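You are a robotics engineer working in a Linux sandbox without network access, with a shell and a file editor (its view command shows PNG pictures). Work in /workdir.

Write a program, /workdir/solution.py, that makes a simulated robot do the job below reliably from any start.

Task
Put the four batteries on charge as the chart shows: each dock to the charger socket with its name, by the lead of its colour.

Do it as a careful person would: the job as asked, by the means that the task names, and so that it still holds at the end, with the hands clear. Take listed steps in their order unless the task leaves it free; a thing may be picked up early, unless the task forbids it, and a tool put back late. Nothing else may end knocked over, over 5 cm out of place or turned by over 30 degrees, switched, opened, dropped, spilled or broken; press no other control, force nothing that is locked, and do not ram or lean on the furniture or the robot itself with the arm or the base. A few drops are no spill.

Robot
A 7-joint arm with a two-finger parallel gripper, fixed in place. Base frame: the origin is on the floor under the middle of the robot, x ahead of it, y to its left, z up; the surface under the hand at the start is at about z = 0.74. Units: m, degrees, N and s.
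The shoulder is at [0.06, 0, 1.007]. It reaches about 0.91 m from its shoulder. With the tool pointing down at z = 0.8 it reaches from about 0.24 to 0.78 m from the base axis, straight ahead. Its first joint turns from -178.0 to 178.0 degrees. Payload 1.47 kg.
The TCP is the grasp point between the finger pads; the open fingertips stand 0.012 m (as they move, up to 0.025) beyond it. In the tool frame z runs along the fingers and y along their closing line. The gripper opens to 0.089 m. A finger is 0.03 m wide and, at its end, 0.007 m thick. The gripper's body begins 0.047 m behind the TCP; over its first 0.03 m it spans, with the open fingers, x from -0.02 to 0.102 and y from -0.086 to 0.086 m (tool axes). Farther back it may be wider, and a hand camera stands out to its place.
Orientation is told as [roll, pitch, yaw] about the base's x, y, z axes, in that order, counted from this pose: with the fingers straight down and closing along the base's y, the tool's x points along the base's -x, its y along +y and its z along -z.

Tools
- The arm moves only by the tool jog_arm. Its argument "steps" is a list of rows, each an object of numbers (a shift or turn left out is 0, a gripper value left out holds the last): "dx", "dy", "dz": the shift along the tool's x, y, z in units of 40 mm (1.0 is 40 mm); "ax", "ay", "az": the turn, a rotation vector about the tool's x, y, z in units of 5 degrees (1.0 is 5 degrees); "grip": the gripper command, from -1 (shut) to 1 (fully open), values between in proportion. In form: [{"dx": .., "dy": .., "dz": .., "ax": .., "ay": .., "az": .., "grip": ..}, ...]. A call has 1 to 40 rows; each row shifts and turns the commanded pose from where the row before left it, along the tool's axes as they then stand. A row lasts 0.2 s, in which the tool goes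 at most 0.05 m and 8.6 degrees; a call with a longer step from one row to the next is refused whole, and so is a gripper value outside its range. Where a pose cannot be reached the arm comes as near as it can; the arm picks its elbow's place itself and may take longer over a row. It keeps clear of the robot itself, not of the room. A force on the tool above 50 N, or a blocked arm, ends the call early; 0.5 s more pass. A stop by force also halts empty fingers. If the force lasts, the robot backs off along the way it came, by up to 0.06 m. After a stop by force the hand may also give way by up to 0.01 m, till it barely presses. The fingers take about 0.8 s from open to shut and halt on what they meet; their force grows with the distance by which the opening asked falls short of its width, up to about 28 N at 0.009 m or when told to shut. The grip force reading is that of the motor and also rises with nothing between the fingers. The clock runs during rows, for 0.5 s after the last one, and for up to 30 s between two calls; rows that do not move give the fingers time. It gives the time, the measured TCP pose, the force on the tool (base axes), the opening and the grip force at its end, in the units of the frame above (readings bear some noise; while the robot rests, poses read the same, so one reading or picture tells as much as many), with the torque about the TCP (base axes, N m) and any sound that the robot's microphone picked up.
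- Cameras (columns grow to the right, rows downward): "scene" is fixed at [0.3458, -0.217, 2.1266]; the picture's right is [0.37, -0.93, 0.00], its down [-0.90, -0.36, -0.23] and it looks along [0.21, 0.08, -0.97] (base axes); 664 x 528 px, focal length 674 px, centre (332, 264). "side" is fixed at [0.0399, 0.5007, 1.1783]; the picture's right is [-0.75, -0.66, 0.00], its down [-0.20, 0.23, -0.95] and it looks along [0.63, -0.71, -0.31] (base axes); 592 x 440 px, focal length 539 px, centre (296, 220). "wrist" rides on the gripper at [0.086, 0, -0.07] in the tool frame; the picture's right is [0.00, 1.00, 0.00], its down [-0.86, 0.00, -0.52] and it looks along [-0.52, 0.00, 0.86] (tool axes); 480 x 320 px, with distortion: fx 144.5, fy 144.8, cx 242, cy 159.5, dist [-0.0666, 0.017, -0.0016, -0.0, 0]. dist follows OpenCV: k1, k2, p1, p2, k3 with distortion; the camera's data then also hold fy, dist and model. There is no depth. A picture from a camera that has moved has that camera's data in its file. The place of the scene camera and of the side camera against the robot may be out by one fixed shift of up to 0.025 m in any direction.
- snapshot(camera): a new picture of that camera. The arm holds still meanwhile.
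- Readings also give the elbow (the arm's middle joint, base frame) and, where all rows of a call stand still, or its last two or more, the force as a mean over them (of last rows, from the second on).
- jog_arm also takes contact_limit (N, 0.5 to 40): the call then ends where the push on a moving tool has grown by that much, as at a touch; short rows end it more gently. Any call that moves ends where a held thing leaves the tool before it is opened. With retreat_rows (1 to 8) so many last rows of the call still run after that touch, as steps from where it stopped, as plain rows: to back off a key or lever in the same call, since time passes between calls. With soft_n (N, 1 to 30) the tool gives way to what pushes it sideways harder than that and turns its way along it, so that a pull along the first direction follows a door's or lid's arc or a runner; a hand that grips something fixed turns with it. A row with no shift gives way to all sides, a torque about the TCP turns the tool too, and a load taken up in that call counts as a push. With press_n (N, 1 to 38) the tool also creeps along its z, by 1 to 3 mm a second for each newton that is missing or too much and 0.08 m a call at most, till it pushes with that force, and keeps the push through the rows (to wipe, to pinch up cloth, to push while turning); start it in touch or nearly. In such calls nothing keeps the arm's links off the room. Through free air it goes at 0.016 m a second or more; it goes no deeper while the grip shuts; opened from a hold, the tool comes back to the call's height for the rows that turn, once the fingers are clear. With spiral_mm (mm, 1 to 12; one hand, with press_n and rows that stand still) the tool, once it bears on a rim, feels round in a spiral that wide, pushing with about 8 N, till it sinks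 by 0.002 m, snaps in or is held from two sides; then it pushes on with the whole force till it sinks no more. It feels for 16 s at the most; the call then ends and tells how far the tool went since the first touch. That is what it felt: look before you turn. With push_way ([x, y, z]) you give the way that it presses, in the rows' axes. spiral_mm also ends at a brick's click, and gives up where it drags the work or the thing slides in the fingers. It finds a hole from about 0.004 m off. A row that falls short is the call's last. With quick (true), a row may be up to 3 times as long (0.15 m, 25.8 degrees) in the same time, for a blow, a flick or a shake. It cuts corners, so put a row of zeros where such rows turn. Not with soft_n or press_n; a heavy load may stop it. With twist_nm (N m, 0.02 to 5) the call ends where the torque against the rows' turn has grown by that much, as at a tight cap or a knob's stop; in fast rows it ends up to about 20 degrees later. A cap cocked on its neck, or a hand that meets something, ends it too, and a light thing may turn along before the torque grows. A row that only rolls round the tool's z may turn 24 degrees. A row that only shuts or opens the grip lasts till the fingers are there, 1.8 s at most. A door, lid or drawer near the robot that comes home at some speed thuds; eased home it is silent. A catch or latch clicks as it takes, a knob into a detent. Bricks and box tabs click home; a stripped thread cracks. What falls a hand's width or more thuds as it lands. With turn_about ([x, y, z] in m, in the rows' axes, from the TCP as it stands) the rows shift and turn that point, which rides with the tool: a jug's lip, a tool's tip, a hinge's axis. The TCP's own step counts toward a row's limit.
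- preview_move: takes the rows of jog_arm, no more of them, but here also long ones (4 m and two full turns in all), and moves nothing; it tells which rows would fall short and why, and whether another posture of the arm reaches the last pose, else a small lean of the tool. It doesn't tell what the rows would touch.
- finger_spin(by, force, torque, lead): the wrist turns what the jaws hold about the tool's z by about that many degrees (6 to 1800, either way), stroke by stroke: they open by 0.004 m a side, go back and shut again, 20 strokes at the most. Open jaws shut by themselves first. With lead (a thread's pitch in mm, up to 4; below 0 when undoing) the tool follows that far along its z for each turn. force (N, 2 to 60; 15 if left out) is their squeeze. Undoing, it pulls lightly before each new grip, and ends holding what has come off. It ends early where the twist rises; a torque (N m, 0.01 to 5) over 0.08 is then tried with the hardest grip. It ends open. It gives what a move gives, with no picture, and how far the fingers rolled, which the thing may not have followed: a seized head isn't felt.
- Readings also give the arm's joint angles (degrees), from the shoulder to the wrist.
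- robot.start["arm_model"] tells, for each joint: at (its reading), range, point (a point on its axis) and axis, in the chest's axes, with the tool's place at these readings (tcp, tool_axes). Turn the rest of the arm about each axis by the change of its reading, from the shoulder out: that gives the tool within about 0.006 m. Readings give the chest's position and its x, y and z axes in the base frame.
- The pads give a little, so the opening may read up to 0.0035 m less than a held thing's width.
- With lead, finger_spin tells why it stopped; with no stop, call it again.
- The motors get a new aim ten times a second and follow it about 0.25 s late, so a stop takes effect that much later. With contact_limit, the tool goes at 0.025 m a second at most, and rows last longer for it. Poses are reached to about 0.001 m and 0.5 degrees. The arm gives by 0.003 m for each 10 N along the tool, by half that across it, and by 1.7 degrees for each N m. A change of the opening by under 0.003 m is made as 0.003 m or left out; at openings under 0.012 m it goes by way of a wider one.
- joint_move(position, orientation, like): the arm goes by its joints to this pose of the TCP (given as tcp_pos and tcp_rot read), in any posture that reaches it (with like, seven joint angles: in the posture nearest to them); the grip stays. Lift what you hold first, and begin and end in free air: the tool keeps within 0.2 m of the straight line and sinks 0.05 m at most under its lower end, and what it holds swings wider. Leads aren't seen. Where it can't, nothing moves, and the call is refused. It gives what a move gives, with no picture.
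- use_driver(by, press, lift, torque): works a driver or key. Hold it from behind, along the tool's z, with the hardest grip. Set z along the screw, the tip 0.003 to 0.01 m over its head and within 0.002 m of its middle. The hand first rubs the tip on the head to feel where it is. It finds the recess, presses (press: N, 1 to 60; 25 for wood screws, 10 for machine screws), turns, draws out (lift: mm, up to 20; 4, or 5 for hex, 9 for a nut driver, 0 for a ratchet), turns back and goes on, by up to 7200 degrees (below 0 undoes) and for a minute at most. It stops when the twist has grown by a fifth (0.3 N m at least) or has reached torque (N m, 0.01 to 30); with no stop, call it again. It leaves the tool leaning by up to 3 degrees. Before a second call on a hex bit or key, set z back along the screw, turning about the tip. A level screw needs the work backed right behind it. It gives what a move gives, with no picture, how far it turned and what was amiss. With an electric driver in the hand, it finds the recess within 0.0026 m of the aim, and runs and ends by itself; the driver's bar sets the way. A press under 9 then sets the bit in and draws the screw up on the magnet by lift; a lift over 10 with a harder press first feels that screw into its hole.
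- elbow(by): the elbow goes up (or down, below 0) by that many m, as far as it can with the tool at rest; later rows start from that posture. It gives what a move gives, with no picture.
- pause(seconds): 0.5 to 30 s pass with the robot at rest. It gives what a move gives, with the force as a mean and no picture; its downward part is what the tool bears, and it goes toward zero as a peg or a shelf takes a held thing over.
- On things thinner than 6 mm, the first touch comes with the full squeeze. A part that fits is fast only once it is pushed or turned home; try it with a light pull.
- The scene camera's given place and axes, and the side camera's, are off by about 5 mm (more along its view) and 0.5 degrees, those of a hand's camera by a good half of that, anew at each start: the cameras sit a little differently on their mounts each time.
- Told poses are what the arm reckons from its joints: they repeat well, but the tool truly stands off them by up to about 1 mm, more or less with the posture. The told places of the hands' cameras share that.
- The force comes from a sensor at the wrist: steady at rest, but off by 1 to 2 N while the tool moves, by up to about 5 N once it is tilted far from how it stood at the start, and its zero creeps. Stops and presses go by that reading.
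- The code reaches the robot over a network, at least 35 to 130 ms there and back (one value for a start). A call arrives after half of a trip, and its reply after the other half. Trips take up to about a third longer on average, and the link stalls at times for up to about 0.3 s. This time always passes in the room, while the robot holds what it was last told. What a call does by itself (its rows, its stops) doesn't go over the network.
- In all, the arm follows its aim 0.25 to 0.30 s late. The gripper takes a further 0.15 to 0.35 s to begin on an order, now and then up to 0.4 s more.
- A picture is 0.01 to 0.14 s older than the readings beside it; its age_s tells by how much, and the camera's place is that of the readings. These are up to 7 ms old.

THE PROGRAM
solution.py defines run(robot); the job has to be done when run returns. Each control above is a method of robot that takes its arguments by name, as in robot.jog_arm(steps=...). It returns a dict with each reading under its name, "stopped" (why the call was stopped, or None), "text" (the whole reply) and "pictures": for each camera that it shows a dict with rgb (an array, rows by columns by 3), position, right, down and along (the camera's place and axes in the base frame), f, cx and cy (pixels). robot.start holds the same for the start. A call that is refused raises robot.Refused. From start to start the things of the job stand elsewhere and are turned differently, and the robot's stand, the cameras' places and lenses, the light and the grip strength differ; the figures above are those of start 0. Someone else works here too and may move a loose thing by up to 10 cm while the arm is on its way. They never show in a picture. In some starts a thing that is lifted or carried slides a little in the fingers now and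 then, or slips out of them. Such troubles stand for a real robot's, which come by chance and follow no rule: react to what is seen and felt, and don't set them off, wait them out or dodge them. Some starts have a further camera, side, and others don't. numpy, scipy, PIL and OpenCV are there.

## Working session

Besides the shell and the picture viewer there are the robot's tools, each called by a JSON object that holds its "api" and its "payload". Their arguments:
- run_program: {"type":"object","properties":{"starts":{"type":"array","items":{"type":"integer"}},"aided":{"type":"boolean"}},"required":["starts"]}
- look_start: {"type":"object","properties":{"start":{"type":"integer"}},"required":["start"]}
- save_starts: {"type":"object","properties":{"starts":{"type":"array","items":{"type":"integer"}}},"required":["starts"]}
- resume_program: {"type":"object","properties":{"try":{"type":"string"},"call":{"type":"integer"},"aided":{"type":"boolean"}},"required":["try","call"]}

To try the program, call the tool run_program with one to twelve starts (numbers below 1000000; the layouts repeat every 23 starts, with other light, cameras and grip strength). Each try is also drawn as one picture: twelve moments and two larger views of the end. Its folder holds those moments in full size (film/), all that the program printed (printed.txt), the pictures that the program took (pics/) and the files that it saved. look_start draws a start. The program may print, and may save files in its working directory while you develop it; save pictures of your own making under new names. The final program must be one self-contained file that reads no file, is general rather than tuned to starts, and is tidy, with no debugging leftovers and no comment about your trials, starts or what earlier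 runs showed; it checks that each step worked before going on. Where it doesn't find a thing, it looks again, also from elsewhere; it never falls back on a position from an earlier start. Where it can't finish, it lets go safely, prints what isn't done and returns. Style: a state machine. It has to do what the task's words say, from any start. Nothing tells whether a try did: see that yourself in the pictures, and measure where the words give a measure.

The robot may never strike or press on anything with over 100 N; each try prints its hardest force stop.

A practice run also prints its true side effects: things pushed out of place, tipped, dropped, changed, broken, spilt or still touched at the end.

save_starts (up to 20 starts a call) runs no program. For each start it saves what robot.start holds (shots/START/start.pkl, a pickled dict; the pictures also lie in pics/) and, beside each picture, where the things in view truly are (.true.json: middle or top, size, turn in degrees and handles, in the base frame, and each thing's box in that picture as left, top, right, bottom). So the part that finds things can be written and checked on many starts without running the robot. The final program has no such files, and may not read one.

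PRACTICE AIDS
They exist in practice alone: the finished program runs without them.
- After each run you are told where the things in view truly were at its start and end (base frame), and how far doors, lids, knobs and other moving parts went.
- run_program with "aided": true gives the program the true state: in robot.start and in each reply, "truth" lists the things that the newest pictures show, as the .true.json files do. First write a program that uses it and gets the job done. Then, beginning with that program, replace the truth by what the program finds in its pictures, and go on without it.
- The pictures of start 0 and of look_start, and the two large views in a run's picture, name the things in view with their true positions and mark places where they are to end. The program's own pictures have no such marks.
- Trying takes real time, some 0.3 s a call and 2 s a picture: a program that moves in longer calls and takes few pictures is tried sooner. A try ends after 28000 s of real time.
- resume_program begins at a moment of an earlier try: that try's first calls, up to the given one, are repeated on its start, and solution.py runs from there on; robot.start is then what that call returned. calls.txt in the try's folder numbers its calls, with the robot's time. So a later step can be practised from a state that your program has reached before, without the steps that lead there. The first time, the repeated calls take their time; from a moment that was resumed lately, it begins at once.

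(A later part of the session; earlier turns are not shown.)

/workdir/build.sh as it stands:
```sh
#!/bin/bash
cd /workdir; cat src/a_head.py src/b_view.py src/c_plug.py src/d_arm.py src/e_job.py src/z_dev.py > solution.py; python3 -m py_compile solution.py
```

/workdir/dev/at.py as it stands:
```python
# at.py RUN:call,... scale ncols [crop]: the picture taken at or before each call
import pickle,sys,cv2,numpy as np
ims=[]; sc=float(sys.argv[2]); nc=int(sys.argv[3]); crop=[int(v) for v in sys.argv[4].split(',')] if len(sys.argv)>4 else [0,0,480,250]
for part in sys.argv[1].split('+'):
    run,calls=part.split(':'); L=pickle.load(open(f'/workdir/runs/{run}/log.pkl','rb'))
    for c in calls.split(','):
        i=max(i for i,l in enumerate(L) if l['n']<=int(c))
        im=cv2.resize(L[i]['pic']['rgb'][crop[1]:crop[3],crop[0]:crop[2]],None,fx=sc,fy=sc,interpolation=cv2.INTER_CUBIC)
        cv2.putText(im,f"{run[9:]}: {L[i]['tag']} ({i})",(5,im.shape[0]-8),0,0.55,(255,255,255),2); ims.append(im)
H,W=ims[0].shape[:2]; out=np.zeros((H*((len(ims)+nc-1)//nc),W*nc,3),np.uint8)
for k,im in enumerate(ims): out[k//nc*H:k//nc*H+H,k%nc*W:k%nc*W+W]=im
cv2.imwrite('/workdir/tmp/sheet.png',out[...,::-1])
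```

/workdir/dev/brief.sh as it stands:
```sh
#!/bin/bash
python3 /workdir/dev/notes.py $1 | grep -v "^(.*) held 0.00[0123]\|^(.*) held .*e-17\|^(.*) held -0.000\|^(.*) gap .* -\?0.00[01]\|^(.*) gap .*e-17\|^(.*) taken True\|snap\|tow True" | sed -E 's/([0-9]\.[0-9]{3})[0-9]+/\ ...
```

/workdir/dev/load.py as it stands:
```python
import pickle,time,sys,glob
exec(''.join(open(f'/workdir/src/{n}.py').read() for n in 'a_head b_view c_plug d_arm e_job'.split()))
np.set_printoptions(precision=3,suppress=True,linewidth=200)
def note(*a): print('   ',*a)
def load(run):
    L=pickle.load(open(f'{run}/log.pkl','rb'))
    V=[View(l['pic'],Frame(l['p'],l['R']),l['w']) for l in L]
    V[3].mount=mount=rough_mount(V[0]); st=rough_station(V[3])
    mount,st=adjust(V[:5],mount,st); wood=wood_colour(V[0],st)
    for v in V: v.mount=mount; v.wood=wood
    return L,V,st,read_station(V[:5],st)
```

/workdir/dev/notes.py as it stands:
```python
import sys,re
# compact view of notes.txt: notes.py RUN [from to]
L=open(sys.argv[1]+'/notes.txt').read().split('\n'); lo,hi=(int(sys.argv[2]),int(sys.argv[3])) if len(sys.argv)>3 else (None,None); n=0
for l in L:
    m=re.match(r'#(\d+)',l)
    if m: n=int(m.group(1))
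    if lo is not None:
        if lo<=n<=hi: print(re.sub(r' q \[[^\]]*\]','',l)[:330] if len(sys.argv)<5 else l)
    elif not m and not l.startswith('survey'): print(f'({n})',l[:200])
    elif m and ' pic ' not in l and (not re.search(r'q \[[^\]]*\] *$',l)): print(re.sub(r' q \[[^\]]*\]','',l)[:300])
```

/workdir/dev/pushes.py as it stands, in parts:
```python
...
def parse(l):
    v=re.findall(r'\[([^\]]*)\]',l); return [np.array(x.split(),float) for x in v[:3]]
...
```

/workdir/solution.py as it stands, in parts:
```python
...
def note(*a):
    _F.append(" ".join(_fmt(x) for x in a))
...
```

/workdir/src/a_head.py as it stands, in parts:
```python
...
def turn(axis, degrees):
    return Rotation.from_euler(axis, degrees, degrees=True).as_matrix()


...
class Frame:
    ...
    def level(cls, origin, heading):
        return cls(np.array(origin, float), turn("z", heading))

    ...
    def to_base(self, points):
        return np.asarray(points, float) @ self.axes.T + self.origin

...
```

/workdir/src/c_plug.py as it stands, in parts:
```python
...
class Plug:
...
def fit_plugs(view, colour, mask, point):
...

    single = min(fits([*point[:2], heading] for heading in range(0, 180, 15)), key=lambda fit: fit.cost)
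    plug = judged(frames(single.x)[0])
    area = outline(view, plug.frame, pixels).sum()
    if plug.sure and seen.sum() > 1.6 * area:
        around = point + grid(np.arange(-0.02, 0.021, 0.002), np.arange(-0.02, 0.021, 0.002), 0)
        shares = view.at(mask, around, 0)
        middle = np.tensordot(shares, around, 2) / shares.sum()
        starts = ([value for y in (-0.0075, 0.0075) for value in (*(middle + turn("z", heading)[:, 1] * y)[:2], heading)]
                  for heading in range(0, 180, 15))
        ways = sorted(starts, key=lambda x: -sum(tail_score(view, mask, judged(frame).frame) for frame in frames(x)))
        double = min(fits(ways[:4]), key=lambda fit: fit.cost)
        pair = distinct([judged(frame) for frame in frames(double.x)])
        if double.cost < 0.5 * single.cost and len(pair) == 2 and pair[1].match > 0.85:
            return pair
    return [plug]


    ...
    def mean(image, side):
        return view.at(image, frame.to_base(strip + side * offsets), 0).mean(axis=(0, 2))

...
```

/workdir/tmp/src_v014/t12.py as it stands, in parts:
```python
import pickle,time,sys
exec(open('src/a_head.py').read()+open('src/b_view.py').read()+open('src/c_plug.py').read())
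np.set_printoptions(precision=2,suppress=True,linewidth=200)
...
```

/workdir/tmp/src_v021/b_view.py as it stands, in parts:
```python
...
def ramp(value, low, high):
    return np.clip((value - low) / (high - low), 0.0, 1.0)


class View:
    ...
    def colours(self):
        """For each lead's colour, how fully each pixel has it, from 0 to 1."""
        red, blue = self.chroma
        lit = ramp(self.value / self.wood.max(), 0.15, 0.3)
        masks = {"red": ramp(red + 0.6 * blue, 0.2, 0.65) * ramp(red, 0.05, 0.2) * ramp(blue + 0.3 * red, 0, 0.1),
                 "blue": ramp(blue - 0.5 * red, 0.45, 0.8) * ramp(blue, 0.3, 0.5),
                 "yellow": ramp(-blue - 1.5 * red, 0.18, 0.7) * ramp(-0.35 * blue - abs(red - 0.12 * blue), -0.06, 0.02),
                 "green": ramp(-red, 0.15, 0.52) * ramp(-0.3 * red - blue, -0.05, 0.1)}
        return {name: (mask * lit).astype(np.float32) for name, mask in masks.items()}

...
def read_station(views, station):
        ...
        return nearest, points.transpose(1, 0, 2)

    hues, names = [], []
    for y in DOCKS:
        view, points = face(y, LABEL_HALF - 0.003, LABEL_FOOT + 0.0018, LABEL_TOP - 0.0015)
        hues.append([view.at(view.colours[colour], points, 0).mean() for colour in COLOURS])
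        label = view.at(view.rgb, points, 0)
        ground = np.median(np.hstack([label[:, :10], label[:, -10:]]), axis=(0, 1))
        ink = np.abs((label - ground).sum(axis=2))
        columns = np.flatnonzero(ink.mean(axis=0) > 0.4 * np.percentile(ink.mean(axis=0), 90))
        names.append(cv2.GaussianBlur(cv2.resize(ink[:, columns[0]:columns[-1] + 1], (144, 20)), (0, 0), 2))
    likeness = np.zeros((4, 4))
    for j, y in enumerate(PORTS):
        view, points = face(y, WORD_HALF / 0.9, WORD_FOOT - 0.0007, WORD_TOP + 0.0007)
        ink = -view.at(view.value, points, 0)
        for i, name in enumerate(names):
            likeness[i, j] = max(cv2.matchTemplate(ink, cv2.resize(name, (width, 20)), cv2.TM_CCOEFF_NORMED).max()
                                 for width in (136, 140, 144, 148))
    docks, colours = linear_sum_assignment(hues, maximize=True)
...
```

{"api": "resume_program", "payload": {"try": "021_start29", "call": 157, "aided": true}}

```text
start 29: the program ran to its end; ended at 657 s after 202 calls; force stops 0; side effects: none; picture: runs/023_start29/film.png
truly, at the start (base frame, m): red lead middle [0.496, -0.191, 0.745]; red plug middle [0.586, -0.136, 0.747], turned -74.0 degrees; red plug middle [0.604, -0.186, 0.747], turned -74.0 degrees; blue lead middle [0.471, 0.124, 0.743]; blue plug middle [0.576, 0.097, 0.746], turned -121.0 degrees; blue plug middle [0.545, 0.045, 0.746], turned -121.0 degrees; yellow lead middle [0.562, -0.186, 0.743]; yellow plug middle [0.669, -0.195, 0.746], turned -114.0 degrees; yellow plug middle [0.647, -0.251, 0.746], turned -111.0 degrees; green lead middle [0.515, -0.021, 0.743]; green plug middle [0.622, -0.024, 0.746], turned -108.0 degrees; green plug middle [0.604, -0.082,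 0.746], turned -108.0 degrees
truly, at the end (base frame, m): red lead middle [0.605, 0.05, 0.759]; red plug middle [0.701, 0.127, 0.776], turned -90.0 degrees; red plug middle [0.702, -0.03, 0.776], turned -90.0 degrees; blue lead middle [0.604, -0.033, 0.755]; blue plug middle [0.701, 0.039, 0.775], turned -90.0 degrees; blue plug middle [0.701, -0.109, 0.775], turned -91.0 degrees; yellow lead middle [0.625, -0.146, 0.77]; yellow plug middle [0.701, -0.219, 0.775], turned -90.0 degrees; yellow plug middle [0.702, -0.07, 0.776], turned 92.0 degrees; green lead middle [0.605, -0.231, 0.759]; green plug middle [0.7, -0.15, 0.776], turned -90.0 degrees; green plug middle [0.701, -0.307, 0.776], turned -90.0 degrees; orange t-shirt middle [0.557, 0.274, 0.777], its own corners (two of the hem, then the upper outer ends) [[0.577, 0.219, 0.743], [0.54, 0.273, 0.741], [0.574, 0.367, 0.741], [0.607, 0.295, 0.741]], the middle of its top edge [0.574, 0.313, 0.793], 17% lying open
All four docks are connected.
```

```bash
cd /workdir; ./build.sh; export OMP_NUM_THREADS=1; grep -v "^#" runs/023_start29/notes.txt | cut -c1-200 | grep -v "^survey\|^touch" | head -16; python3 dev/replay.py runs/017_start2 338 376 435 2>&1 | grep -v "survey\|touch" | cut -c1-200
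```

```text
approach yellow -0.129 [-0.07042 -0.03468] winding -56.63 1.075 [16.73 0.025]
approach yellow -0.129 [-0.06378 -0.03502] winding -58.7 1.085 [62.95 0.028]
tow 45 True
relocate yellow [-0.05839 -0.04389 0.03] -58.76 0 top 0.06961 to [-0.07225 -0.0969 0.031] -41.73
taken True 0.0133
approach yellow -0.129 [-0.07463 -0.07695] winding -73.06 1.092 [0 0.028]
held 0.0028 0.013
held -0.0012 0.0133
push yellow -0.129 home -1.1:-0 0.9:-0 1.0:5 1.1:10 1.2:13 4.2:9 4.6:11 5.3:16 R 6.4:16 R 7.6:18 R [-13.2 1.5 2]
gap yellow -0.129 0.001
approach green -0.217 [-0.2445 -0.03574] winding -28.91 0.9843 [0 0.028]
held 0.0018 0.013
held 0.001 0.013
push green -0.217 home -1.6:-0 0.2:1 1.0:3 2.7:4 3.9:6 5.0:10 5.6:12 8.4:10 [-9.6 0.7 0.5]
gap green -0.217 0.0004
approach green -0.06 [-0.1722 0.003578] winding 88.54 1.009 [0 0.028]
== 338
    approach green -0.217 [-0.237  0.022] winding -7.637860534409981 1.0323902299809167 (np.float32(267.97107), 0.019)
    tow 35.0 True
   -> relocate 2.5 s
      green [-0.204 -0.     0.028] -13 clutter 0 run-in 0.012 top 0.07 -> [-0.2   -0.05   0.029] 0
== 376
    approach green -0.217 [-0.238  0.022] winding -7.459992398796061 1.050294037435199 (np.float32(264.96994), 0.019)
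    tow 35.0 True
   -> relocate 2.5 s
      green [-0.206  0.001  0.028] -13 clutter 0 run-in 0.012 top 0.07 -> [-0.2   -0.05   0.029] 0
== 435
    approach green -0.217 [-0.218 -0.13 ] winding 6.583132959078682 1.026105931274605 (np.float32(297.8349), 0.019)
    tow 35.0 True
   -> relocate 2.4 s
      green [-0.181 -0.147  0.028] -4 clutter 0 run-in 0.012 top 0.07 -> [-0.13  -0.16   0.029] 0
```

```bash
cd /workdir; cp -r src tmp/src_v023; python3 - <<'EOF'
p='src/b_view.py'; s=open(p).read()
s=s.replace('''                 "yellow": ramp(-blue - 1.5 * red, 0.18, 0.7) * ramp(-0.35 * blue - abs(red - 0.12 * blue), -0.06, 0.02),
''','''                 "yellow": (ramp(-blue - 1.5 * red, 0.18, 0.7)
                            * ramp(-0.35 * blue - abs(red - 0.12 * blue), -0.06, 0.02)),
''')
s=s.replace('''        ink = np.abs((label - ground).sum(axis=2))
        columns = np.flatnonzero(ink.mean(axis=0) > 0.4 * np.percentile(ink.mean(axis=0), 90))
''','''        ink = np.abs((label - ground).sum(axis=2))
        columns = np.flatnonzero(ink.mean(axis=0) >= 0.4 * np.percentile(ink.mean(axis=0), 90))
''')
open(p,'w').write(s)
p='src/c_plug.py'; s=open(p).read()
s=s.replace('''        starts = ([value for y in (-0.0075, 0.0075) for value in (*(middle + turn("z", heading)[:, 1] * y)[:2], heading)]
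                  for heading in range(0, 180, 15))
''','''        starts = (np.ravel([[*Frame.level(middle, heading).to_base([0, y, 0])[:2], heading] for y in (-0.0075, 0.0075)])
                  for heading in range(0, 180, 15))
''')
s=s.rstrip('\n')+'\n\n\n'
open(p,'w').write(s)
EOF
cat > final.sh <<'EOF'
#!/bin/bash
cd /workdir; cat src/a_head.py src/b_view.py src/c_plug.py src/d_arm.py src/e_job.py | grep -v '^ *note(' | grep -v '# dev$' > solution.py; python3 -m py_compile solution.py
EOF
chmod +x final.sh; ./final.sh; awk 'length>120{print FILENAME": "FNR": "length}' solution.py; python3 -m pyflakes solution.py 2>&1 | head; python3 - <<'EOF'
import ast,re
s=open('/workdir/solution.py').read(); t=ast.parse(s)
names=set()
for n in ast.walk(t):
    if isinstance(n,(ast.FunctionDef,ast.ClassDef)): names.add(n.name)
    if isinstance(n,ast.Name) and isinstance(n.ctx,ast.Store): names.add(n.id)
    if isinstance(n,ast.Attribute) and isinstance(n.ctx,ast.Store): names.add(n.attr)
    if isinstance(n,ast.alias): names.add(n.asname or n.name)
    if isinstance(n,ast.arg): names.add(n.arg)
print([n for n in names if len(re.findall(r'\b'+re.escape(n)+r'\b',s))<2])
print(len(s.splitlines()))
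EOF
grep -n "note\|trace\b" solution.py; grep -n -B3 "^# ---" solution.py | cut -c1-80
```

```text
python3.13: No module named pyflakes
[]
1353
617:    def trace(self, plug, length):
638:        headings = [plug.frame.heading] + [point.frame.heading for point in self.trace(plug, 0.6 * CABLE_LENGTH)]
643:        course = [point.frame for point in self.trace(plug, CABLE_LENGTH / 2)]
790:    for point in table.trace(plug, span[1]):
111-                     self.axes @ Rotation.from_rotvec(share * spin).as_matri
112-
113-
114:# --------------------------------------------------------------------------
--
202-        return mask
203-
204-
205:# ------------------------------------------------------------------------- 
--
387-    return {COLOURS[c]: (DOCKS[d], PORTS[p]) for d, c, p in zip(docks, colou
388-
389-
390:# --------------------------------------------------------------------------
--
534-    return None if shift is None else -shift
535-
536-
537:# --------------------------------------------------------------------------
--
648-        return {colour for colour in COLOURS if (self.at(self.colours[colour
649-
650-
651:# --------------------------------------------------------------------------
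--
890-    return next(filter(None, chain(by_front, by_cable) if len(nearby) > 1 el
891-
892-
893:# --------------------------------------------------------------------------
--
954-        return View(self.robot.snapshot(camera="wrist")["pictures"]["wrist"]
955-
956-
957:# --------------------------------------------------------------------------
```

```bash
cd /workdir; ./build.sh; tail -3 solution.py; cat dev/odd.sh
```

```text
    finally:
        open("notes.txt", "w").write("\n".join(_F) + "\n")
        _pk.dump(_LOG, open("log.pkl", "wb"))
#!/bin/bash
# only the unusual lines of the runs' notes
for r in "$@"; do echo "== $r  stagings $(grep -c '^stage' $r/notes.txt) relocations $(grep -c '^relocate' $r/notes.txt) surveys $(grep -c '^survey' $r/notes.txt)"
/workdir/dev/brief.sh $r 150 | grep -v "touch\|station\|inspect\|push .* home\|w 0.02[0-9] 0.*1: the force\|held 0.00[4-8]\|stage .* True\|relocate\|approach .* \[[0-9.]\{1,5\} 0.0[12][0-9]\]\|^([0-9]*) $"; done
```

{"api": "run_program", "payload": {"starts": [100,101,102,103,104,105,106,107], "aided": false}}

```text
start 100: the program ran to its end; ended at 569 s after 322 calls; force stops 0; side effects: none; picture: runs/024_start100/film.png
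truly, at the start (base frame, m): red lead middle [0.479, -0.141, 0.743]; red plug middle [0.578, -0.1, 0.746], turned -84.0 degrees; red plug middle [0.585, -0.159, 0.746], turned -84.0 degrees; blue lead middle [0.522, 0.094, 0.743]; blue plug middle [0.627, 0.118, 0.746], turned -93.0 degrees; blue plug middle [0.624, 0.058, 0.746], turned -93.0 degrees; yellow lead middle [0.453, -0.267, 0.743]; yellow plug middle [0.546, -0.213, 0.746], turned -76.0 degrees; yellow plug middle [0.561, -0.271, 0.746], turned -76.0 degrees; green lead middle [0.562, -0.05, 0.743]; green plug middle [0.668, -0.049, 0.746], turned -103.0 degrees; green plug middle [0.655, -0.108, 0.746], turned -103.0 degrees; orange t-shirt middle [0.557, 0.274, 0.777], its own corners (two of the hem, then the upper outer ends) [[0.577, 0.219, 0.743], [0.54, 0.273, 0.741], [0.574, 0.367, 0.741], [0.607, 0.295, 0.741]], the middle of its top edge [0.574, 0.313, 0.793], 17% lying open
truly, at the end (base frame, m): red lead middle [0.604, 0.049, 0.759]; red plug middle [0.7, 0.127, 0.776], turned -90.0 degrees; red plug middle [0.7, -0.03, 0.776], turned -90.0 degrees; blue lead middle [0.604, -0.034, 0.757]; blue plug middle [0.701, 0.038, 0.775], turned -87.0 degrees; blue plug middle [0.701, -0.109, 0.776], turned -92.0 degrees; yellow lead middle [0.604, -0.144, 0.759]; yellow plug middle [0.701, -0.07, 0.776], turned -89.0 degrees; yellow plug middle [0.7, -0.219, 0.776], turned -90.0 degrees; green lead middle [0.605, -0.228, 0.759]; green plug middle [0.701, -0.15, 0.776], turned -90.0 degrees; green plug middle [0.702, -0.307, 0.776], turned -90.0 degrees; orange t-shirt middle [0.557, 0.274, 0.777], its own corners (two of the hem, then the upper outer ends) [[0.577, 0.219, 0.743], [0.54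, 0.273, 0.741], [0.574, 0.367, 0.741], [0.607, 0.295, 0.741]], the middle of its top edge [0.574, 0.313, 0.793], 17% lying open
All four docks are connected.

start 101: the program ran to its end; ended at 706 s after 355 calls; force stops 0; side effects: none; picture: runs/024_start101/film.png
truly, at the start (base frame, m): red lead middle [0.48, -0.061, 0.744]; red plug middle [0.574, -0.012, 0.746], turned -78.0 degrees; red plug middle [0.588, -0.065, 0.747], turned -78.0 degrees; blue lead middle [0.52, 0.254, 0.743]; blue plug middle [0.626, 0.236, 0.746], turned -116.0 degrees; blue plug middle [0.6, 0.182, 0.746], turned -116.0 degrees; yellow lead middle [0.469, -0.102, 0.744]; yellow plug middle [0.581, -0.146, 0.746], turned -120.0 degrees; yellow plug middle [0.504, -0.2, 0.746], turned -138.0 degrees; green lead middle [0.539, 0.025, 0.743]; green plug middle [0.635, 0.075, 0.746], turned -79.0 degrees; green plug middle [0.647, 0.016, 0.746], turned -79.0 degrees
truly, at the end (base frame, m): red lead middle [0.606, 0.155, 0.762]; red plug middle [0.701, 0.07, 0.776], turned 90.0 degrees; red plug middle [0.701, 0.227, 0.776], turned 90.0 degrees; blue lead middle [0.604, 0.067, 0.758]; blue plug middle [0.701, 0.14, 0.776], turned -91.0 degrees; blue plug middle [0.701, -0.009, 0.776], turned -91.0 degrees; yellow lead middle [0.605, -0.036, 0.759]; yellow plug middle [0.701, 0.03, 0.776], turned -90.0 degrees; yellow plug middle [0.701, -0.118, 0.776], turned -91.0 degrees; green lead middle [0.605, -0.128, 0.759]; green plug middle [0.702, -0.05, 0.776], turned -90.0 degrees; green plug middle [0.7, -0.207, 0.776], turned -90.0 degrees; orange t-shirt middle [0.557, 0.374, 0.777], its own corners (two of the hem, then the upper outer ends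) [[0.577, 0.319, 0.743], [0.54, 0.373, 0.741], [0.574, 0.467, 0.741], [0.607, 0.395, 0.741]], the middle of its top edge [0.574, 0.413, 0.793], 17% lying open
All four docks are connected.

start 102: the program ran to its end; ended at 742 s after 398 calls; force stops 0; side effects: none; picture: runs/024_start102/film.png
truly, at the start (base frame, m): red lead middle [0.565, -0.228, 0.744]; red plug middle [0.643, -0.153, 0.746], turned -62.0 degrees; red plug middle [0.671, -0.207, 0.746], turned -63.0 degrees; blue lead middle [0.555, 0.08, 0.743]; blue plug middle [0.648, 0.135, 0.746], turned -75.0 degrees; blue plug middle [0.663, 0.077, 0.746], turned -75.0 degrees; yellow lead middle [0.489, -0.215, 0.743]; yellow plug middle [0.578, -0.154, 0.746], turned -72.0 degrees; yellow plug middle [0.597, -0.211, 0.746], turned -72.0 degrees; green lead middle [0.515, -0.005, 0.743]; green plug middle [0.623, -0.001, 0.746], turned -104.0 degrees; green plug middle [0.608, -0.059, 0.746], turned -104.0 degrees
truly, at the end (base frame, m): red lead middle [0.605, 0.048, 0.758]; red plug middle [0.7, 0.127, 0.776], turned -90.0 degrees; red plug middle [0.702, -0.03, 0.776], turned -91.0 degrees; blue lead middle [0.61, -0.057, 0.771]; blue plug middle [0.701, -0.11, 0.775], turned 90.0 degrees; blue plug middle [0.701, 0.039, 0.776], turned -136.0 degrees; yellow lead middle [0.609, -0.118, 0.772]; yellow plug middle [0.7, -0.069, 0.776], turned -91.0 degrees; yellow plug middle [0.7, -0.218, 0.776], turned -92.0 degrees; green lead middle [0.615, -0.21, 0.769]; green plug middle [0.701, -0.15, 0.777], turned -90.0 degrees; green plug middle [0.7, -0.306, 0.776], turned -91.0 degrees; orange t-shirt middle [0.557, 0.274, 0.777], its own corners (two of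 the hem, then the upper outer ends) [[0.577, 0.219, 0.743], [0.54, 0.273, 0.741], [0.574, 0.367, 0.741], [0.607, 0.295, 0.741]], the middle of its top edge [0.574, 0.313, 0.793], 17% lying open
All four docks are connected.

start 103: the program ran to its end; ended at 605 s after 336 calls; force stops 0; side effects: none; picture: runs/024_start103/film.png
truly, at the start (base frame, m): red lead middle [0.497, -0.21, 0.744]; red plug middle [0.578, -0.137, 0.747], turned -61.0 degrees; red plug middle [0.601, -0.191, 0.746], turned -67.0 degrees; blue lead middle [0.505, 0.1, 0.743]; blue plug middle [0.608, 0.132, 0.746], turned -89.0 degrees; blue plug middle [0.609, 0.072, 0.746], turned -89.0 degrees; yellow lead middle [0.553, -0.231, 0.744]; yellow plug middle [0.658, -0.26, 0.746], turned -122.0 degrees; yellow plug middle [0.623, -0.311, 0.746], turned -119.0 degrees; green lead middle [0.558, -0.129, 0.743]; green plug middle [0.644, -0.066, 0.746], turned -70.0 degrees; green plug middle [0.665, -0.122, 0.746], turned -70.0 degrees
truly, at the end (base frame, m): red lead middle [0.604, 0.052, 0.76]; red plug middle [0.701, 0.127, 0.776], turned -90.0 degrees; red plug middle [0.7, -0.03, 0.776], turned -90.0 degrees; blue lead middle [0.604, -0.035, 0.758]; blue plug middle [0.702, 0.039, 0.776], turned -90.0 degrees; blue plug middle [0.7, -0.11, 0.776], turned -90.0 degrees; yellow lead middle [0.606, -0.139, 0.762]; yellow plug middle [0.701, -0.219, 0.776], turned 90.0 degrees; yellow plug middle [0.702, -0.07, 0.776], turned 90.0 degrees; green lead middle [0.605, -0.23, 0.758]; green plug middle [0.7, -0.15, 0.776], turned -90.0 degrees; green plug middle [0.7, -0.307, 0.776], turned -90.0 degrees; orange t-shirt middle [0.557, 0.274, 0.777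], its own corners (two of the hem, then the upper outer ends) [[0.577, 0.219, 0.743], [0.54, 0.273, 0.741], [0.574, 0.367, 0.741], [0.607, 0.295, 0.741]], the middle of its top edge [0.574, 0.313, 0.793], 17% lying open
All four docks are connected.

start 104: the program ran to its end; ended at 885 s after 452 calls; force stops 0; side effects: none; picture: runs/024_start104/film.png
truly, at the start (base frame, m): red lead middle [0.543, -0.131, 0.743]; red plug middle [0.643, -0.089, 0.746], turned -83.0 degrees; red plug middle [0.65, -0.149, 0.746], turned -83.0 degrees; blue lead middle [0.487, 0.115, 0.743]; blue plug middle [0.595, 0.113, 0.746], turned -107.0 degrees; blue plug middle [0.577, 0.056, 0.747], turned -107.0 degrees; yellow lead middle [0.563, -0.321, 0.743]; yellow plug middle [0.669, -0.3, 0.746], turned -95.0 degrees; yellow plug middle [0.663, -0.359, 0.746], turned -95.0 degrees; green lead middle [0.57, 0.032, 0.743]; green plug middle [0.657, 0.098, 0.746], turned -100.0 degrees; green plug middle [0.646, 0.039, 0.746], turned -100.0 degrees; orange t-shirt middle [0.557, 0.274, 0.777], its own corners (two of the hem, then the upper outer ends) [[0.577, 0.219, 0.743], [0.54, 0.273, 0.741], [0.574, 0.367, 0.741], [0.607, 0.295, 0.741]], the middle of its top edge [0.574, 0.313, 0.793], 17% lying open
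truly, at the end (base frame, m): red lead middle [0.605, 0.05, 0.759]; red plug middle [0.701, 0.127, 0.775], turned -90.0 degrees; red plug middle [0.702, -0.03, 0.776], turned -90.0 degrees; blue lead middle [0.605, -0.04, 0.757]; blue plug middle [0.702, 0.039, 0.776], turned -89.0 degrees; blue plug middle [0.701, -0.109, 0.776], turned -91.0 degrees; yellow lead middle [0.644, -0.148, 0.777]; yellow plug middle [0.701, -0.219, 0.776], turned 90.0 degrees; yellow plug middle [0.7, -0.07, 0.776], turned 91.0 degrees; green lead middle [0.614, -0.221, 0.761]; green plug middle [0.702, -0.307, 0.776], turned -91.0 degrees; green plug middle [0.701, -0.15, 0.776], turned 90.0 degrees; orange t-shirt middle [0.557, 0.274, 0.777], its own corners (two of the hem, then the upper outer ends) [[0.577, 0.219, 0.743], [0.54, 0.273, 0.741], [0.574, 0.367, 0.741], [0.607, 0.295, 0.741]], the middle of its top edge [0.574, 0.313, 0.793], 17% lying open
All four docks are connected.

start 105: the program ran to its end; ended at 746 s after 384 calls; force stops 0; side effects: none; picture: runs/024_start105/film.png
truly, at the start (base frame, m): red lead middle [0.556, -0.157, 0.743]; red plug middle [0.664, -0.146, 0.746], turned -101.0 degrees; red plug middle [0.653, -0.205, 0.746], turned -101.0 degrees; blue lead middle [0.523, 0.087, 0.743]; blue plug middle [0.63, 0.101, 0.746], turned -99.0 degrees; blue plug middle [0.621, 0.041, 0.746], turned -99.0 degrees; yellow lead middle [0.463, -0.191, 0.744]; yellow plug middle [0.563, -0.151, 0.747], turned -85.0 degrees; yellow plug middle [0.569, -0.211, 0.746], turned -84.0 degrees; green lead middle [0.53, -0.009, 0.743]; green plug middle [0.637, -0.008, 0.746], turned -106.0 degrees; green plug middle [0.621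, -0.066, 0.746], turned -106.0 degrees
truly, at the end (base frame, m): red lead middle [0.605, 0.046, 0.76]; red plug middle [0.701, 0.127, 0.776], turned -89.0 degrees; red plug middle [0.7, -0.03, 0.776], turned -90.0 degrees; blue lead middle [0.603, -0.029, 0.759]; blue plug middle [0.7, 0.039, 0.777], turned -90.0 degrees; blue plug middle [0.7, -0.109, 0.776], turned -92.0 degrees; yellow lead middle [0.606, -0.138, 0.76]; yellow plug middle [0.7, -0.07, 0.776], turned -90.0 degrees; yellow plug middle [0.701, -0.219, 0.777], turned -90.0 degrees; green lead middle [0.606, -0.229, 0.758]; green plug middle [0.702, -0.15, 0.776], turned -90.0 degrees; green plug middle [0.701, -0.306, 0.776], turned -91.0 degrees; orange t-shirt middle [0.557, 0.274, 0.777], its own corners (two of the hem, then the upper outer ends) [[0.577, 0.219, 0.743], [0.54, 0.273, 0.741], [0.574, 0.367, 0.741], [0.607, 0.295, 0.741]], the middle of its top edge [0.574, 0.313, 0.793], 17% lying open
All four docks are connected.

start 106: the program ran to its end; ended at 573 s after 316 calls; force stops 0; side effects: none; picture: runs/024_start106/film.png
truly, at the start (base frame, m): red lead middle [0.492, -0.173, 0.745]; red plug middle [0.599, -0.145, 0.746], turned -87.0 degrees; red plug middle [0.591, -0.198, 0.747], turned -85.0 degrees; blue lead middle [0.56, 0.089, 0.743]; blue plug middle [0.665, 0.114, 0.746], turned -93.0 degrees; blue plug middle [0.662, 0.054, 0.746], turned -93.0 degrees; yellow lead middle [0.496, -0.229, 0.743]; yellow plug middle [0.603, -0.246, 0.746], turned -111.0 degrees; yellow plug middle [0.578, -0.298, 0.746], turned -115.0 degrees; green lead middle [0.507, -0.046, 0.743]; green plug middle [0.591, 0.021, 0.746], turned -67.0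 degrees; green plug middle [0.614, -0.034, 0.746], turned -67.0 degrees
truly, at the end (base frame, m): red lead middle [0.605, 0.046, 0.76]; red plug middle [0.701, 0.127, 0.776], turned -90.0 degrees; red plug middle [0.702, -0.03, 0.776], turned -90.0 degrees; blue lead middle [0.604, -0.035, 0.758]; blue plug middle [0.701, 0.039, 0.776], turned -89.0 degrees; blue plug middle [0.701, -0.11, 0.776], turned -91.0 degrees; yellow lead middle [0.603, -0.144, 0.758]; yellow plug middle [0.7, -0.07, 0.776], turned -89.0 degrees; yellow plug middle [0.701, -0.218, 0.775], turned -92.0 degrees; green lead middle [0.606, -0.23, 0.76]; green plug middle [0.702, -0.15, 0.777], turned -90.0 degrees; green plug middle [0.702, -0.307, 0.776], turned -90.0 degrees; orange t-shirt middle [0.557, 0.274, 0.777], its own corners (two of the hem, then the upper outer ends) [[0.577, 0.219, 0.743], [0.54, 0.273, 0.741], [0.575, 0.366, 0.741], [0.607, 0.295, 0.741]], the middle of its top edge [0.574, 0.313, 0.793], 17% lying open
All four docks are connected.

start 107: the program ran to its end; ended at 793 s after 408 calls; force stops 0; side effects: none; picture: runs/024_start107/film.png
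truly, at the start (base frame, m): red lead middle [0.555, -0.137, 0.743]; red plug middle [0.661, -0.16, 0.746], turned -118.0 degrees; red plug middle [0.632, -0.212, 0.746], turned -118.0 degrees; blue lead middle [0.444, -0.042, 0.744]; blue plug middle [0.516, 0.04, 0.746], turned -57.0 degrees; blue plug middle [0.546, -0.012, 0.747], turned -57.0 degrees; yellow lead middle [0.552, -0.289, 0.743]; yellow plug middle [0.66, -0.286, 0.746], turned -105.0 degrees; yellow plug middle [0.644, -0.344, 0.746], turned -105.0 degrees; green lead middle [0.527, -0.025, 0.743]; green plug middle [0.63, 0.007, 0.746], turned -89.0 degrees; green plug middle [0.631, -0.053, 0.746], turned -89.0 degrees; orange t-shirt middle [0.557, 0.224, 0.777], its own corners (two of the hem, then the upper outer ends) [[0.577, 0.169, 0.743], [0.54, 0.223, 0.741], [0.574, 0.317, 0.741], [0.607, 0.245, 0.741]], the middle of its top edge [0.574, 0.263, 0.793], 17% lying open
truly, at the end (base frame, m): red lead middle [0.604, -0.003, 0.767]; red plug middle [0.701, 0.077, 0.776], turned -90.0 degrees; red plug middle [0.702, -0.08, 0.776], turned -90.0 degrees; blue lead middle [0.613, -0.091, 0.765]; blue plug middle [0.701, -0.16, 0.776], turned -90.0 degrees; blue plug middle [0.701, -0.011, 0.776], turned -143.0 degrees; yellow lead middle [0.605, -0.195, 0.758]; yellow plug middle [0.701, -0.12, 0.776], turned -89.0 degrees; yellow plug middle [0.702, -0.269, 0.776], turned -90.0 degrees; green lead middle [0.605, -0.279, 0.76]; green plug middle [0.702, -0.2, 0.777], turned -90.0 degrees; green plug middle [0.701, -0.357, 0.776], turned -90.0 degrees; orange t-shirt middle [0.558, 0.224, 0.777], its own corners (two of the hem, then the upper outer ends) [[0.577, 0.169, 0.743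], [0.54, 0.223, 0.741], [0.574, 0.317, 0.741], [0.607, 0.245, 0.741]], the middle of its top edge [0.574, 0.263, 0.793], 16% lying open
All four docks are connected.
```

```bash
cd /workdir; dev/odd.sh runs/024_start10* | cut -c1-190
```

```text
== runs/024_start100  stagings 1 relocations 3 surveys 11
(200) held -0.001 0.013
(226) tow 35 True
(230) taken False 0
(233) not arrived
(241) tow 55 True
== runs/024_start101  stagings 3 relocations 5 surveys 13
(223) tow 35 True
(239) approach red 0.06 [-0.040 0.092] winding -21.87 1.087 None
(239) tow 45 True
== runs/024_start102  stagings 2 relocations 5 surveys 17
(38) approach blue -0.02 [-0.052 0.165] winding 15.57 1.067 None
(38) tow 35 True
#43 move t102 [0.552 0.061 0.769] [0 0 -173.1] F [-0.2 -0.1 0.8] w 0.003 26.8  13: the force on the tool changed by as much as was asked; 
(47) not arrived
(86) approach: not found blue
(94) approach blue 0.129 [-0.060 -0.028] winding 183.1 0.817 None
(94) tow 65 False
(94) tow 97.5 False
(94) tow 162.5 False
(94) tow 260 False
(102) approach blue 0.129 [-0.060 -0.027] winding 183.7 0.854 None
(102) tow 75 False
(102) tow 112.5 False
(102) tow 187.5 False
(102) tow 300 False
(163) held -0.001 0.013
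(165) held -0.002 0.012
(167) put down red
(241) tow 35 True
(349) tow 85 True
== runs/024_start103  stagings 2 relocations 4 surveys 12
(115) tow 35 True
(195) tow 45 True
== runs/024_start104  stagings 2 relocations 11 surveys 19
(38) approach yellow 0.02 [-0.046 -0.211] winding -4.03 1.065 None
(38) tow 35 True
(54) approach yellow 0.02 [-0.092 -0.260] winding -48.48 1.076 None
(54) tow 45 True
(70) tow 55 True
(86) tow 65 True
#91 move t206 [0.545 -0.248 0.781] [0.3 20.1 179.8] F [0 -0.3 -0.1] w 0.013 27.6  7: the force on the tool changed by as much as was asked; 
#92 move t207 [0.545 -0.249 0.781] [0.3 20.1 179.8] F [0 -0.3 0] w 0.013 27.7  1: the force on the tool changed by as much as was asked; 
(95) not arrived
(279) tow 35 True
(326) tow 85 True
(342) tow 95 True
(388) tow 105 True
(404) approach yellow -0.129 [-0.227 -0.007] winding -161.5 1.019 None
(404) tow 115 True
== runs/024_start105  stagings 2 relocations 6 surveys 15
(146) tow 35 True
(225) tow 35 True
(278) approach: not found yellow
(286) approach yellow 0.02 [-0.182 -0.115] winding 21.92 1.051 None
(286) tow 45 True
(333) approach yellow -0.129 [-0.182 -0.141] winding 36.35 1.044 None
(333) tow 55 True
== runs/024_start106  stagings 2 relocations 3 surveys 11
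#102 move t215 [0.339 0.081 0.768] [0.1 -0.1 -90.2] F [-0.2 -0.7 2.2] w 0.003 27.9  26: the force on the tool changed by as much as was asked; 
(106) not arrived
(269) tow 35 True
== runs/024_start107  stagings 2 relocations 6 surveys 18
(180) tow 35 True
(240) approach red 0.06 [-0.028 0.230] winding -348.6 0.811 None
(240) tow 55 False
(240) tow 82.5 False
(240) tow 137.5 False
(240) tow 220 False
(248) approach red 0.06 [-0.028 0.230] winding -348.7 0.847 None
(248) tow 65 False
(248) tow 97.5 False
(248) tow 162.5 False
(248) tow 260 False
(256) approach red 0.06 [-0.027 0.230] winding -349.9 0.860 None
(256) tow 75 False
(256) tow 112.5 False
(256) tow 187.5 False
(256) tow 300 False
(264) tow 35 True
(311) tow 45 True
(360) approach red 0.06 [-0.027 0.230] winding -350.4 0.854 None
(360) tow 85 False
(360) tow 127.5 False
(360) tow 212.5 False
(360) tow 340 True
```

View /workdir/runs/024_start102/film.png

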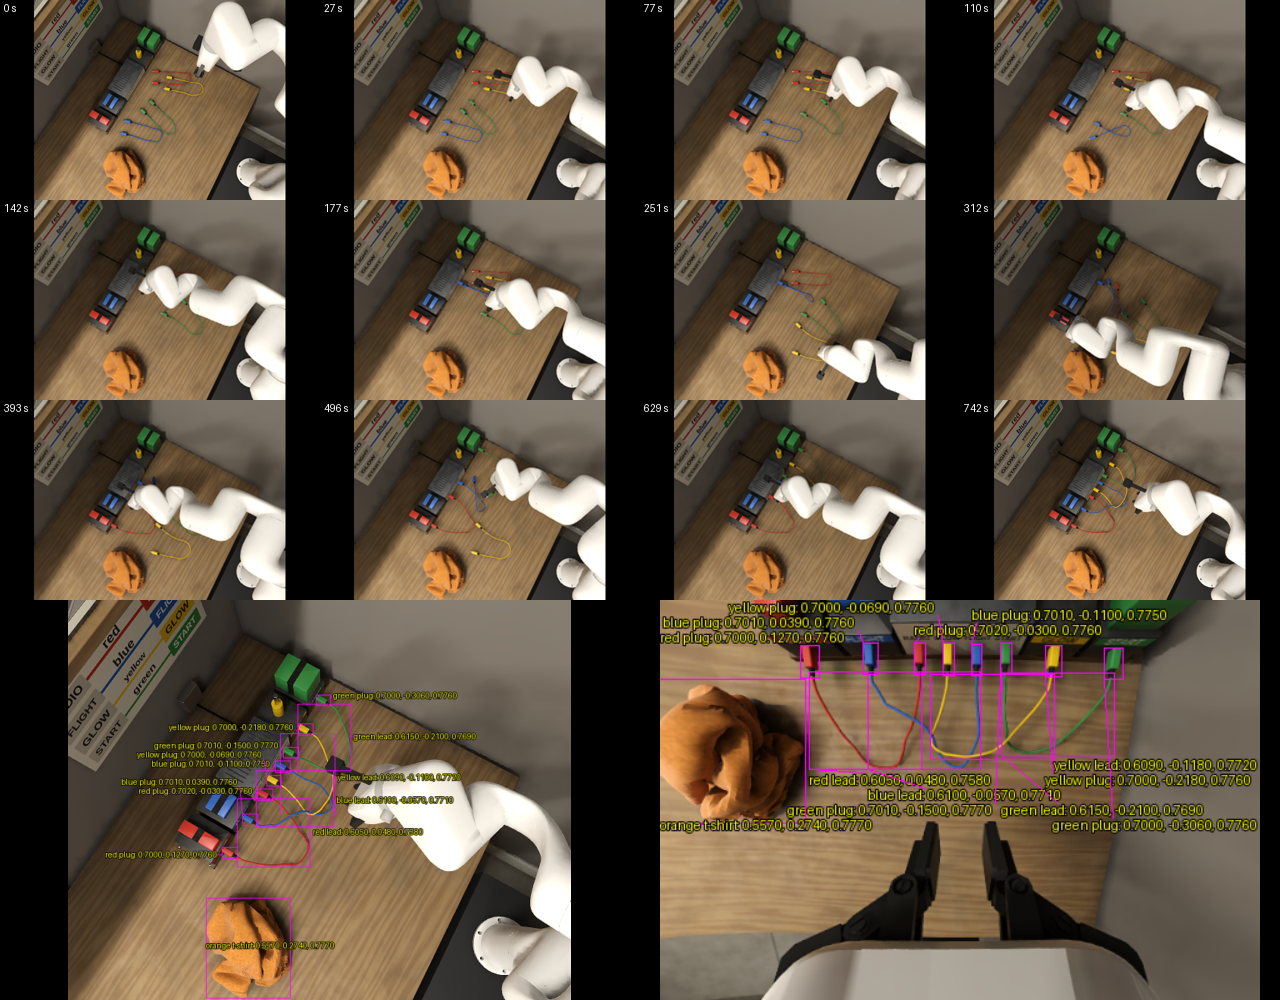

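```bash
cd /workdir; python3 dev/at.py 024_start102:80,94,349+024_start107:234,240,360+024_start104:326,342,388 1.35 3; for r in 102 107; do echo == $r; dev/brief.sh runs/024_start$r 130 | grep -v "touch\|held\|tow .* False\|gap" | grep -i "approach \(blue\|red\)\|relocate\|push" | head -24; done
```

```text
== 102
(21) relocate green [-0.260 0.077 0.026] -49.52 3.35 top 0.236 to [-0.373 0.02 0.028] -89.88
(38) approach blue -0.02 [-0.052 0.165] winding 15.57 1.067 None
(38) relocate blue [-0.113 0.149 0.026] 21.69 0.263 top 0.151 to [-0.163 0.15 0.028] 6.946
(55) approach blue -0.02 [-0.113 0.217] winding 49.18 1.055 [0 0.028]
(72) push blue -0.02 home -0.9:0 0.2:2 1.0:4 1.7:6 3.0:8 3.5:11 4.3:15 5.1:18 R [-11.4 0.7 2.2]
(94) approach blue 0.129 [-0.060 -0.028] winding 183.1 0.817 None
(102) approach blue 0.129 [-0.060 -0.027] winding 183.7 0.854 None
(108) relocate yellow [-0.287 -0.123 0.026] 56.2 2.198 top 0.236 to [-0.373 0.16 0.028] 90.12
(125) approach red 0.217 [-0.072 -0.063] winding 25.16 1.069 [3.135 0.028]
(143) push red 0.217 home -0.6:0 0.4:3 0.9:5 1.7:8 3.2:10 3.6:14 4.0:16 R 5.3:20 R [-12.2 -0.7 2.2]
(158) approach red 0.06 [-0.091 -0.052] winding -59.86 1.078 [0 0.028]
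(179) approach red 0.06 [-0.083 0.092] winding -40.17 1.063 [0 0.028]
(196) push red 0.06 home -1.2:-0 0.1:0 1.4:2 2.4:4 3.5:7 4.5:10 6.0:12 7.2:12 9.5:12 [-12.2 -0.4 3.9]
(226) push green -0.217 home -1.0:0 -0.0:3 0.9:5 2.3:7 3.2:10 4.0:14 4.5:16 R [-10.1 2 2.1]
(241) relocate green [-0.190 -0.018 0.026] 87.11 1.708 top 0.141 to [-0.189 -0.094 0.028] 64.55
(274) push green -0.06 home -1.7:-0 0.3:1 1.4:4 2.6:5 3.6:7 4.2:11 4.9:14 6.9:14 9.0:14 [-14.5 1.9 3.9]
(305) push yellow -0.129 home -1.3:0 0.6:1 1.6:4 2.4:5 3.5:8 4.5:11 5.8:13 8.0:14 [-13.6 2.2 3.1]
(335) push yellow 0.02 home -1.9:-0 -0.3:2 0.4:5 2.0:6 2.8:9 3.4:11 4.2:15 7.1:13 [-13.4 0.7 2.9]
(349) approach blue 0.129 [-0.057 -0.077] winding 303.1 1.011 [93.89 0.019]
(349) relocate blue [-0.083 -0.036 0.026] -56.81 24.59 top 0.136 to [-0.119 0.122 0.028] 34.54
(366) approach blue 0.129 [-0.084 0.128] winding 23.51 1.103 [0.245 0.028]
(383) push blue 0.129 home -1.2:0 1.0:1 1.6:4 2.7:5 4.1:7 4.9:9 5.7:13 6.6:15 9.7:12 [-12.3 -0.5 2.4]
== 107
(22) relocate red [-0.195 0.050 0.026] -4.674 4.134 top 0.241 to [-0.372 -0.069 0.028] -74.96
(55) push yellow 0.02 home -1.2:0 0.4:3 0.9:5 2.7:5 3.8:7 4.6:10 7.1:10 8.9:10 [-10.4 -0.1 0.9]
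(87) push yellow -0.129 home -1.1:-0 0.4:2 0.8:5 1.5:7 3.6:7 4.3:10 4.8:13 7.3:13 9.6:13 [-12.6 1.9 1.2]
(100) relocate blue [-0.291 0.047 0.026] 29.13 5.492 top 0.251 to [-0.385 -0.18 0.028] 90.04
(133) push green -0.217 home -1.3:-0 0.3:0 1.2:2 1.6:4 3.7:6 4.3:8 5.3:11 6.8:12 8.6:12 [-12.3 4.1 2.4]
(166) push green -0.06 home -1.7:0 0.2:0 1.6:3 2.5:4 3.1:7 4.7:10 5.4:13 5.8:16 R 8.8:13 10.2:14 [-14.3 2.2 3.1]
(180) approach red 0.217 [-0.181 -0.086] winding -33.59 1.042 [43.35 0.019]
(180) relocate red [-0.225 -0.056 0.026] -39.55 1.756 top 0.141 to [-0.283 -0.05 0.028] -5.611
(196) approach red 0.217 [-0.231 -0.110] winding -48.23 0.999 [32.31 0.022]
(210) approach red 0.217 [-0.229 -0.107] winding -49.22 0.993 [4.961 0.025]
(226) push red 0.217 home -1.0:0 0.6:2 1.4:3 3.0:5 3.8:7 5.0:9 6.8:9 8.8:9 [-9.2 -1.5 0.8]
(240) approach red 0.06 [-0.028 0.230] winding -348.6 0.811 None
(248) approach red 0.06 [-0.028 0.230] winding -348.7 0.847 None
(256) approach red 0.06 [-0.027 0.230] winding -349.9 0.860 None
(264) approach blue 0.129 [-0.270 -0.097] winding 31.28 0.996 [131.4 0.019]
(264) relocate blue [-0.244 -0.082 0.027] 31.32 0 top 0.067 to [-0.199 -0.04 0.028] 0.039
(280) approach blue 0.129 [-0.228 -0.040] winding 4.524 1.023 [27.52 0.028]
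(296) push blue 0.129 home -0.8:0 0.7:1 1.9:4 3.2:5 3.8:8 4.6:10 6.4:12 8.8:12 [-11.6 0.1 2.2]
(311) approach blue -0.02 [-0.185 -0.046] winding -102.7 1.011 [140.8 0.019]
(311) relocate blue [-0.177 0.005 0.026] 83.3 0.240 top 0.141 to [-0.214 0.060 0.028] 108.3
(327) approach blue -0.02 [-0.209 0.017] winding -104.3 0.984 [0 0.028]
(345) push blue -0.02 home -1.0:-0 -0.0:3 1.3:5 2.3:8 3.0:11 3.3:13 4.4:17 R 6.0:19 R [-10.9 1.1 1.3]
(360) approach red 0.06 [-0.027 0.230] winding -350.4 0.854 None
(360) relocate red [-0.133 0.214 0.026] 9.636 271.3 top 0.196 to [-0.167 0.227 0.028] -62.6
```

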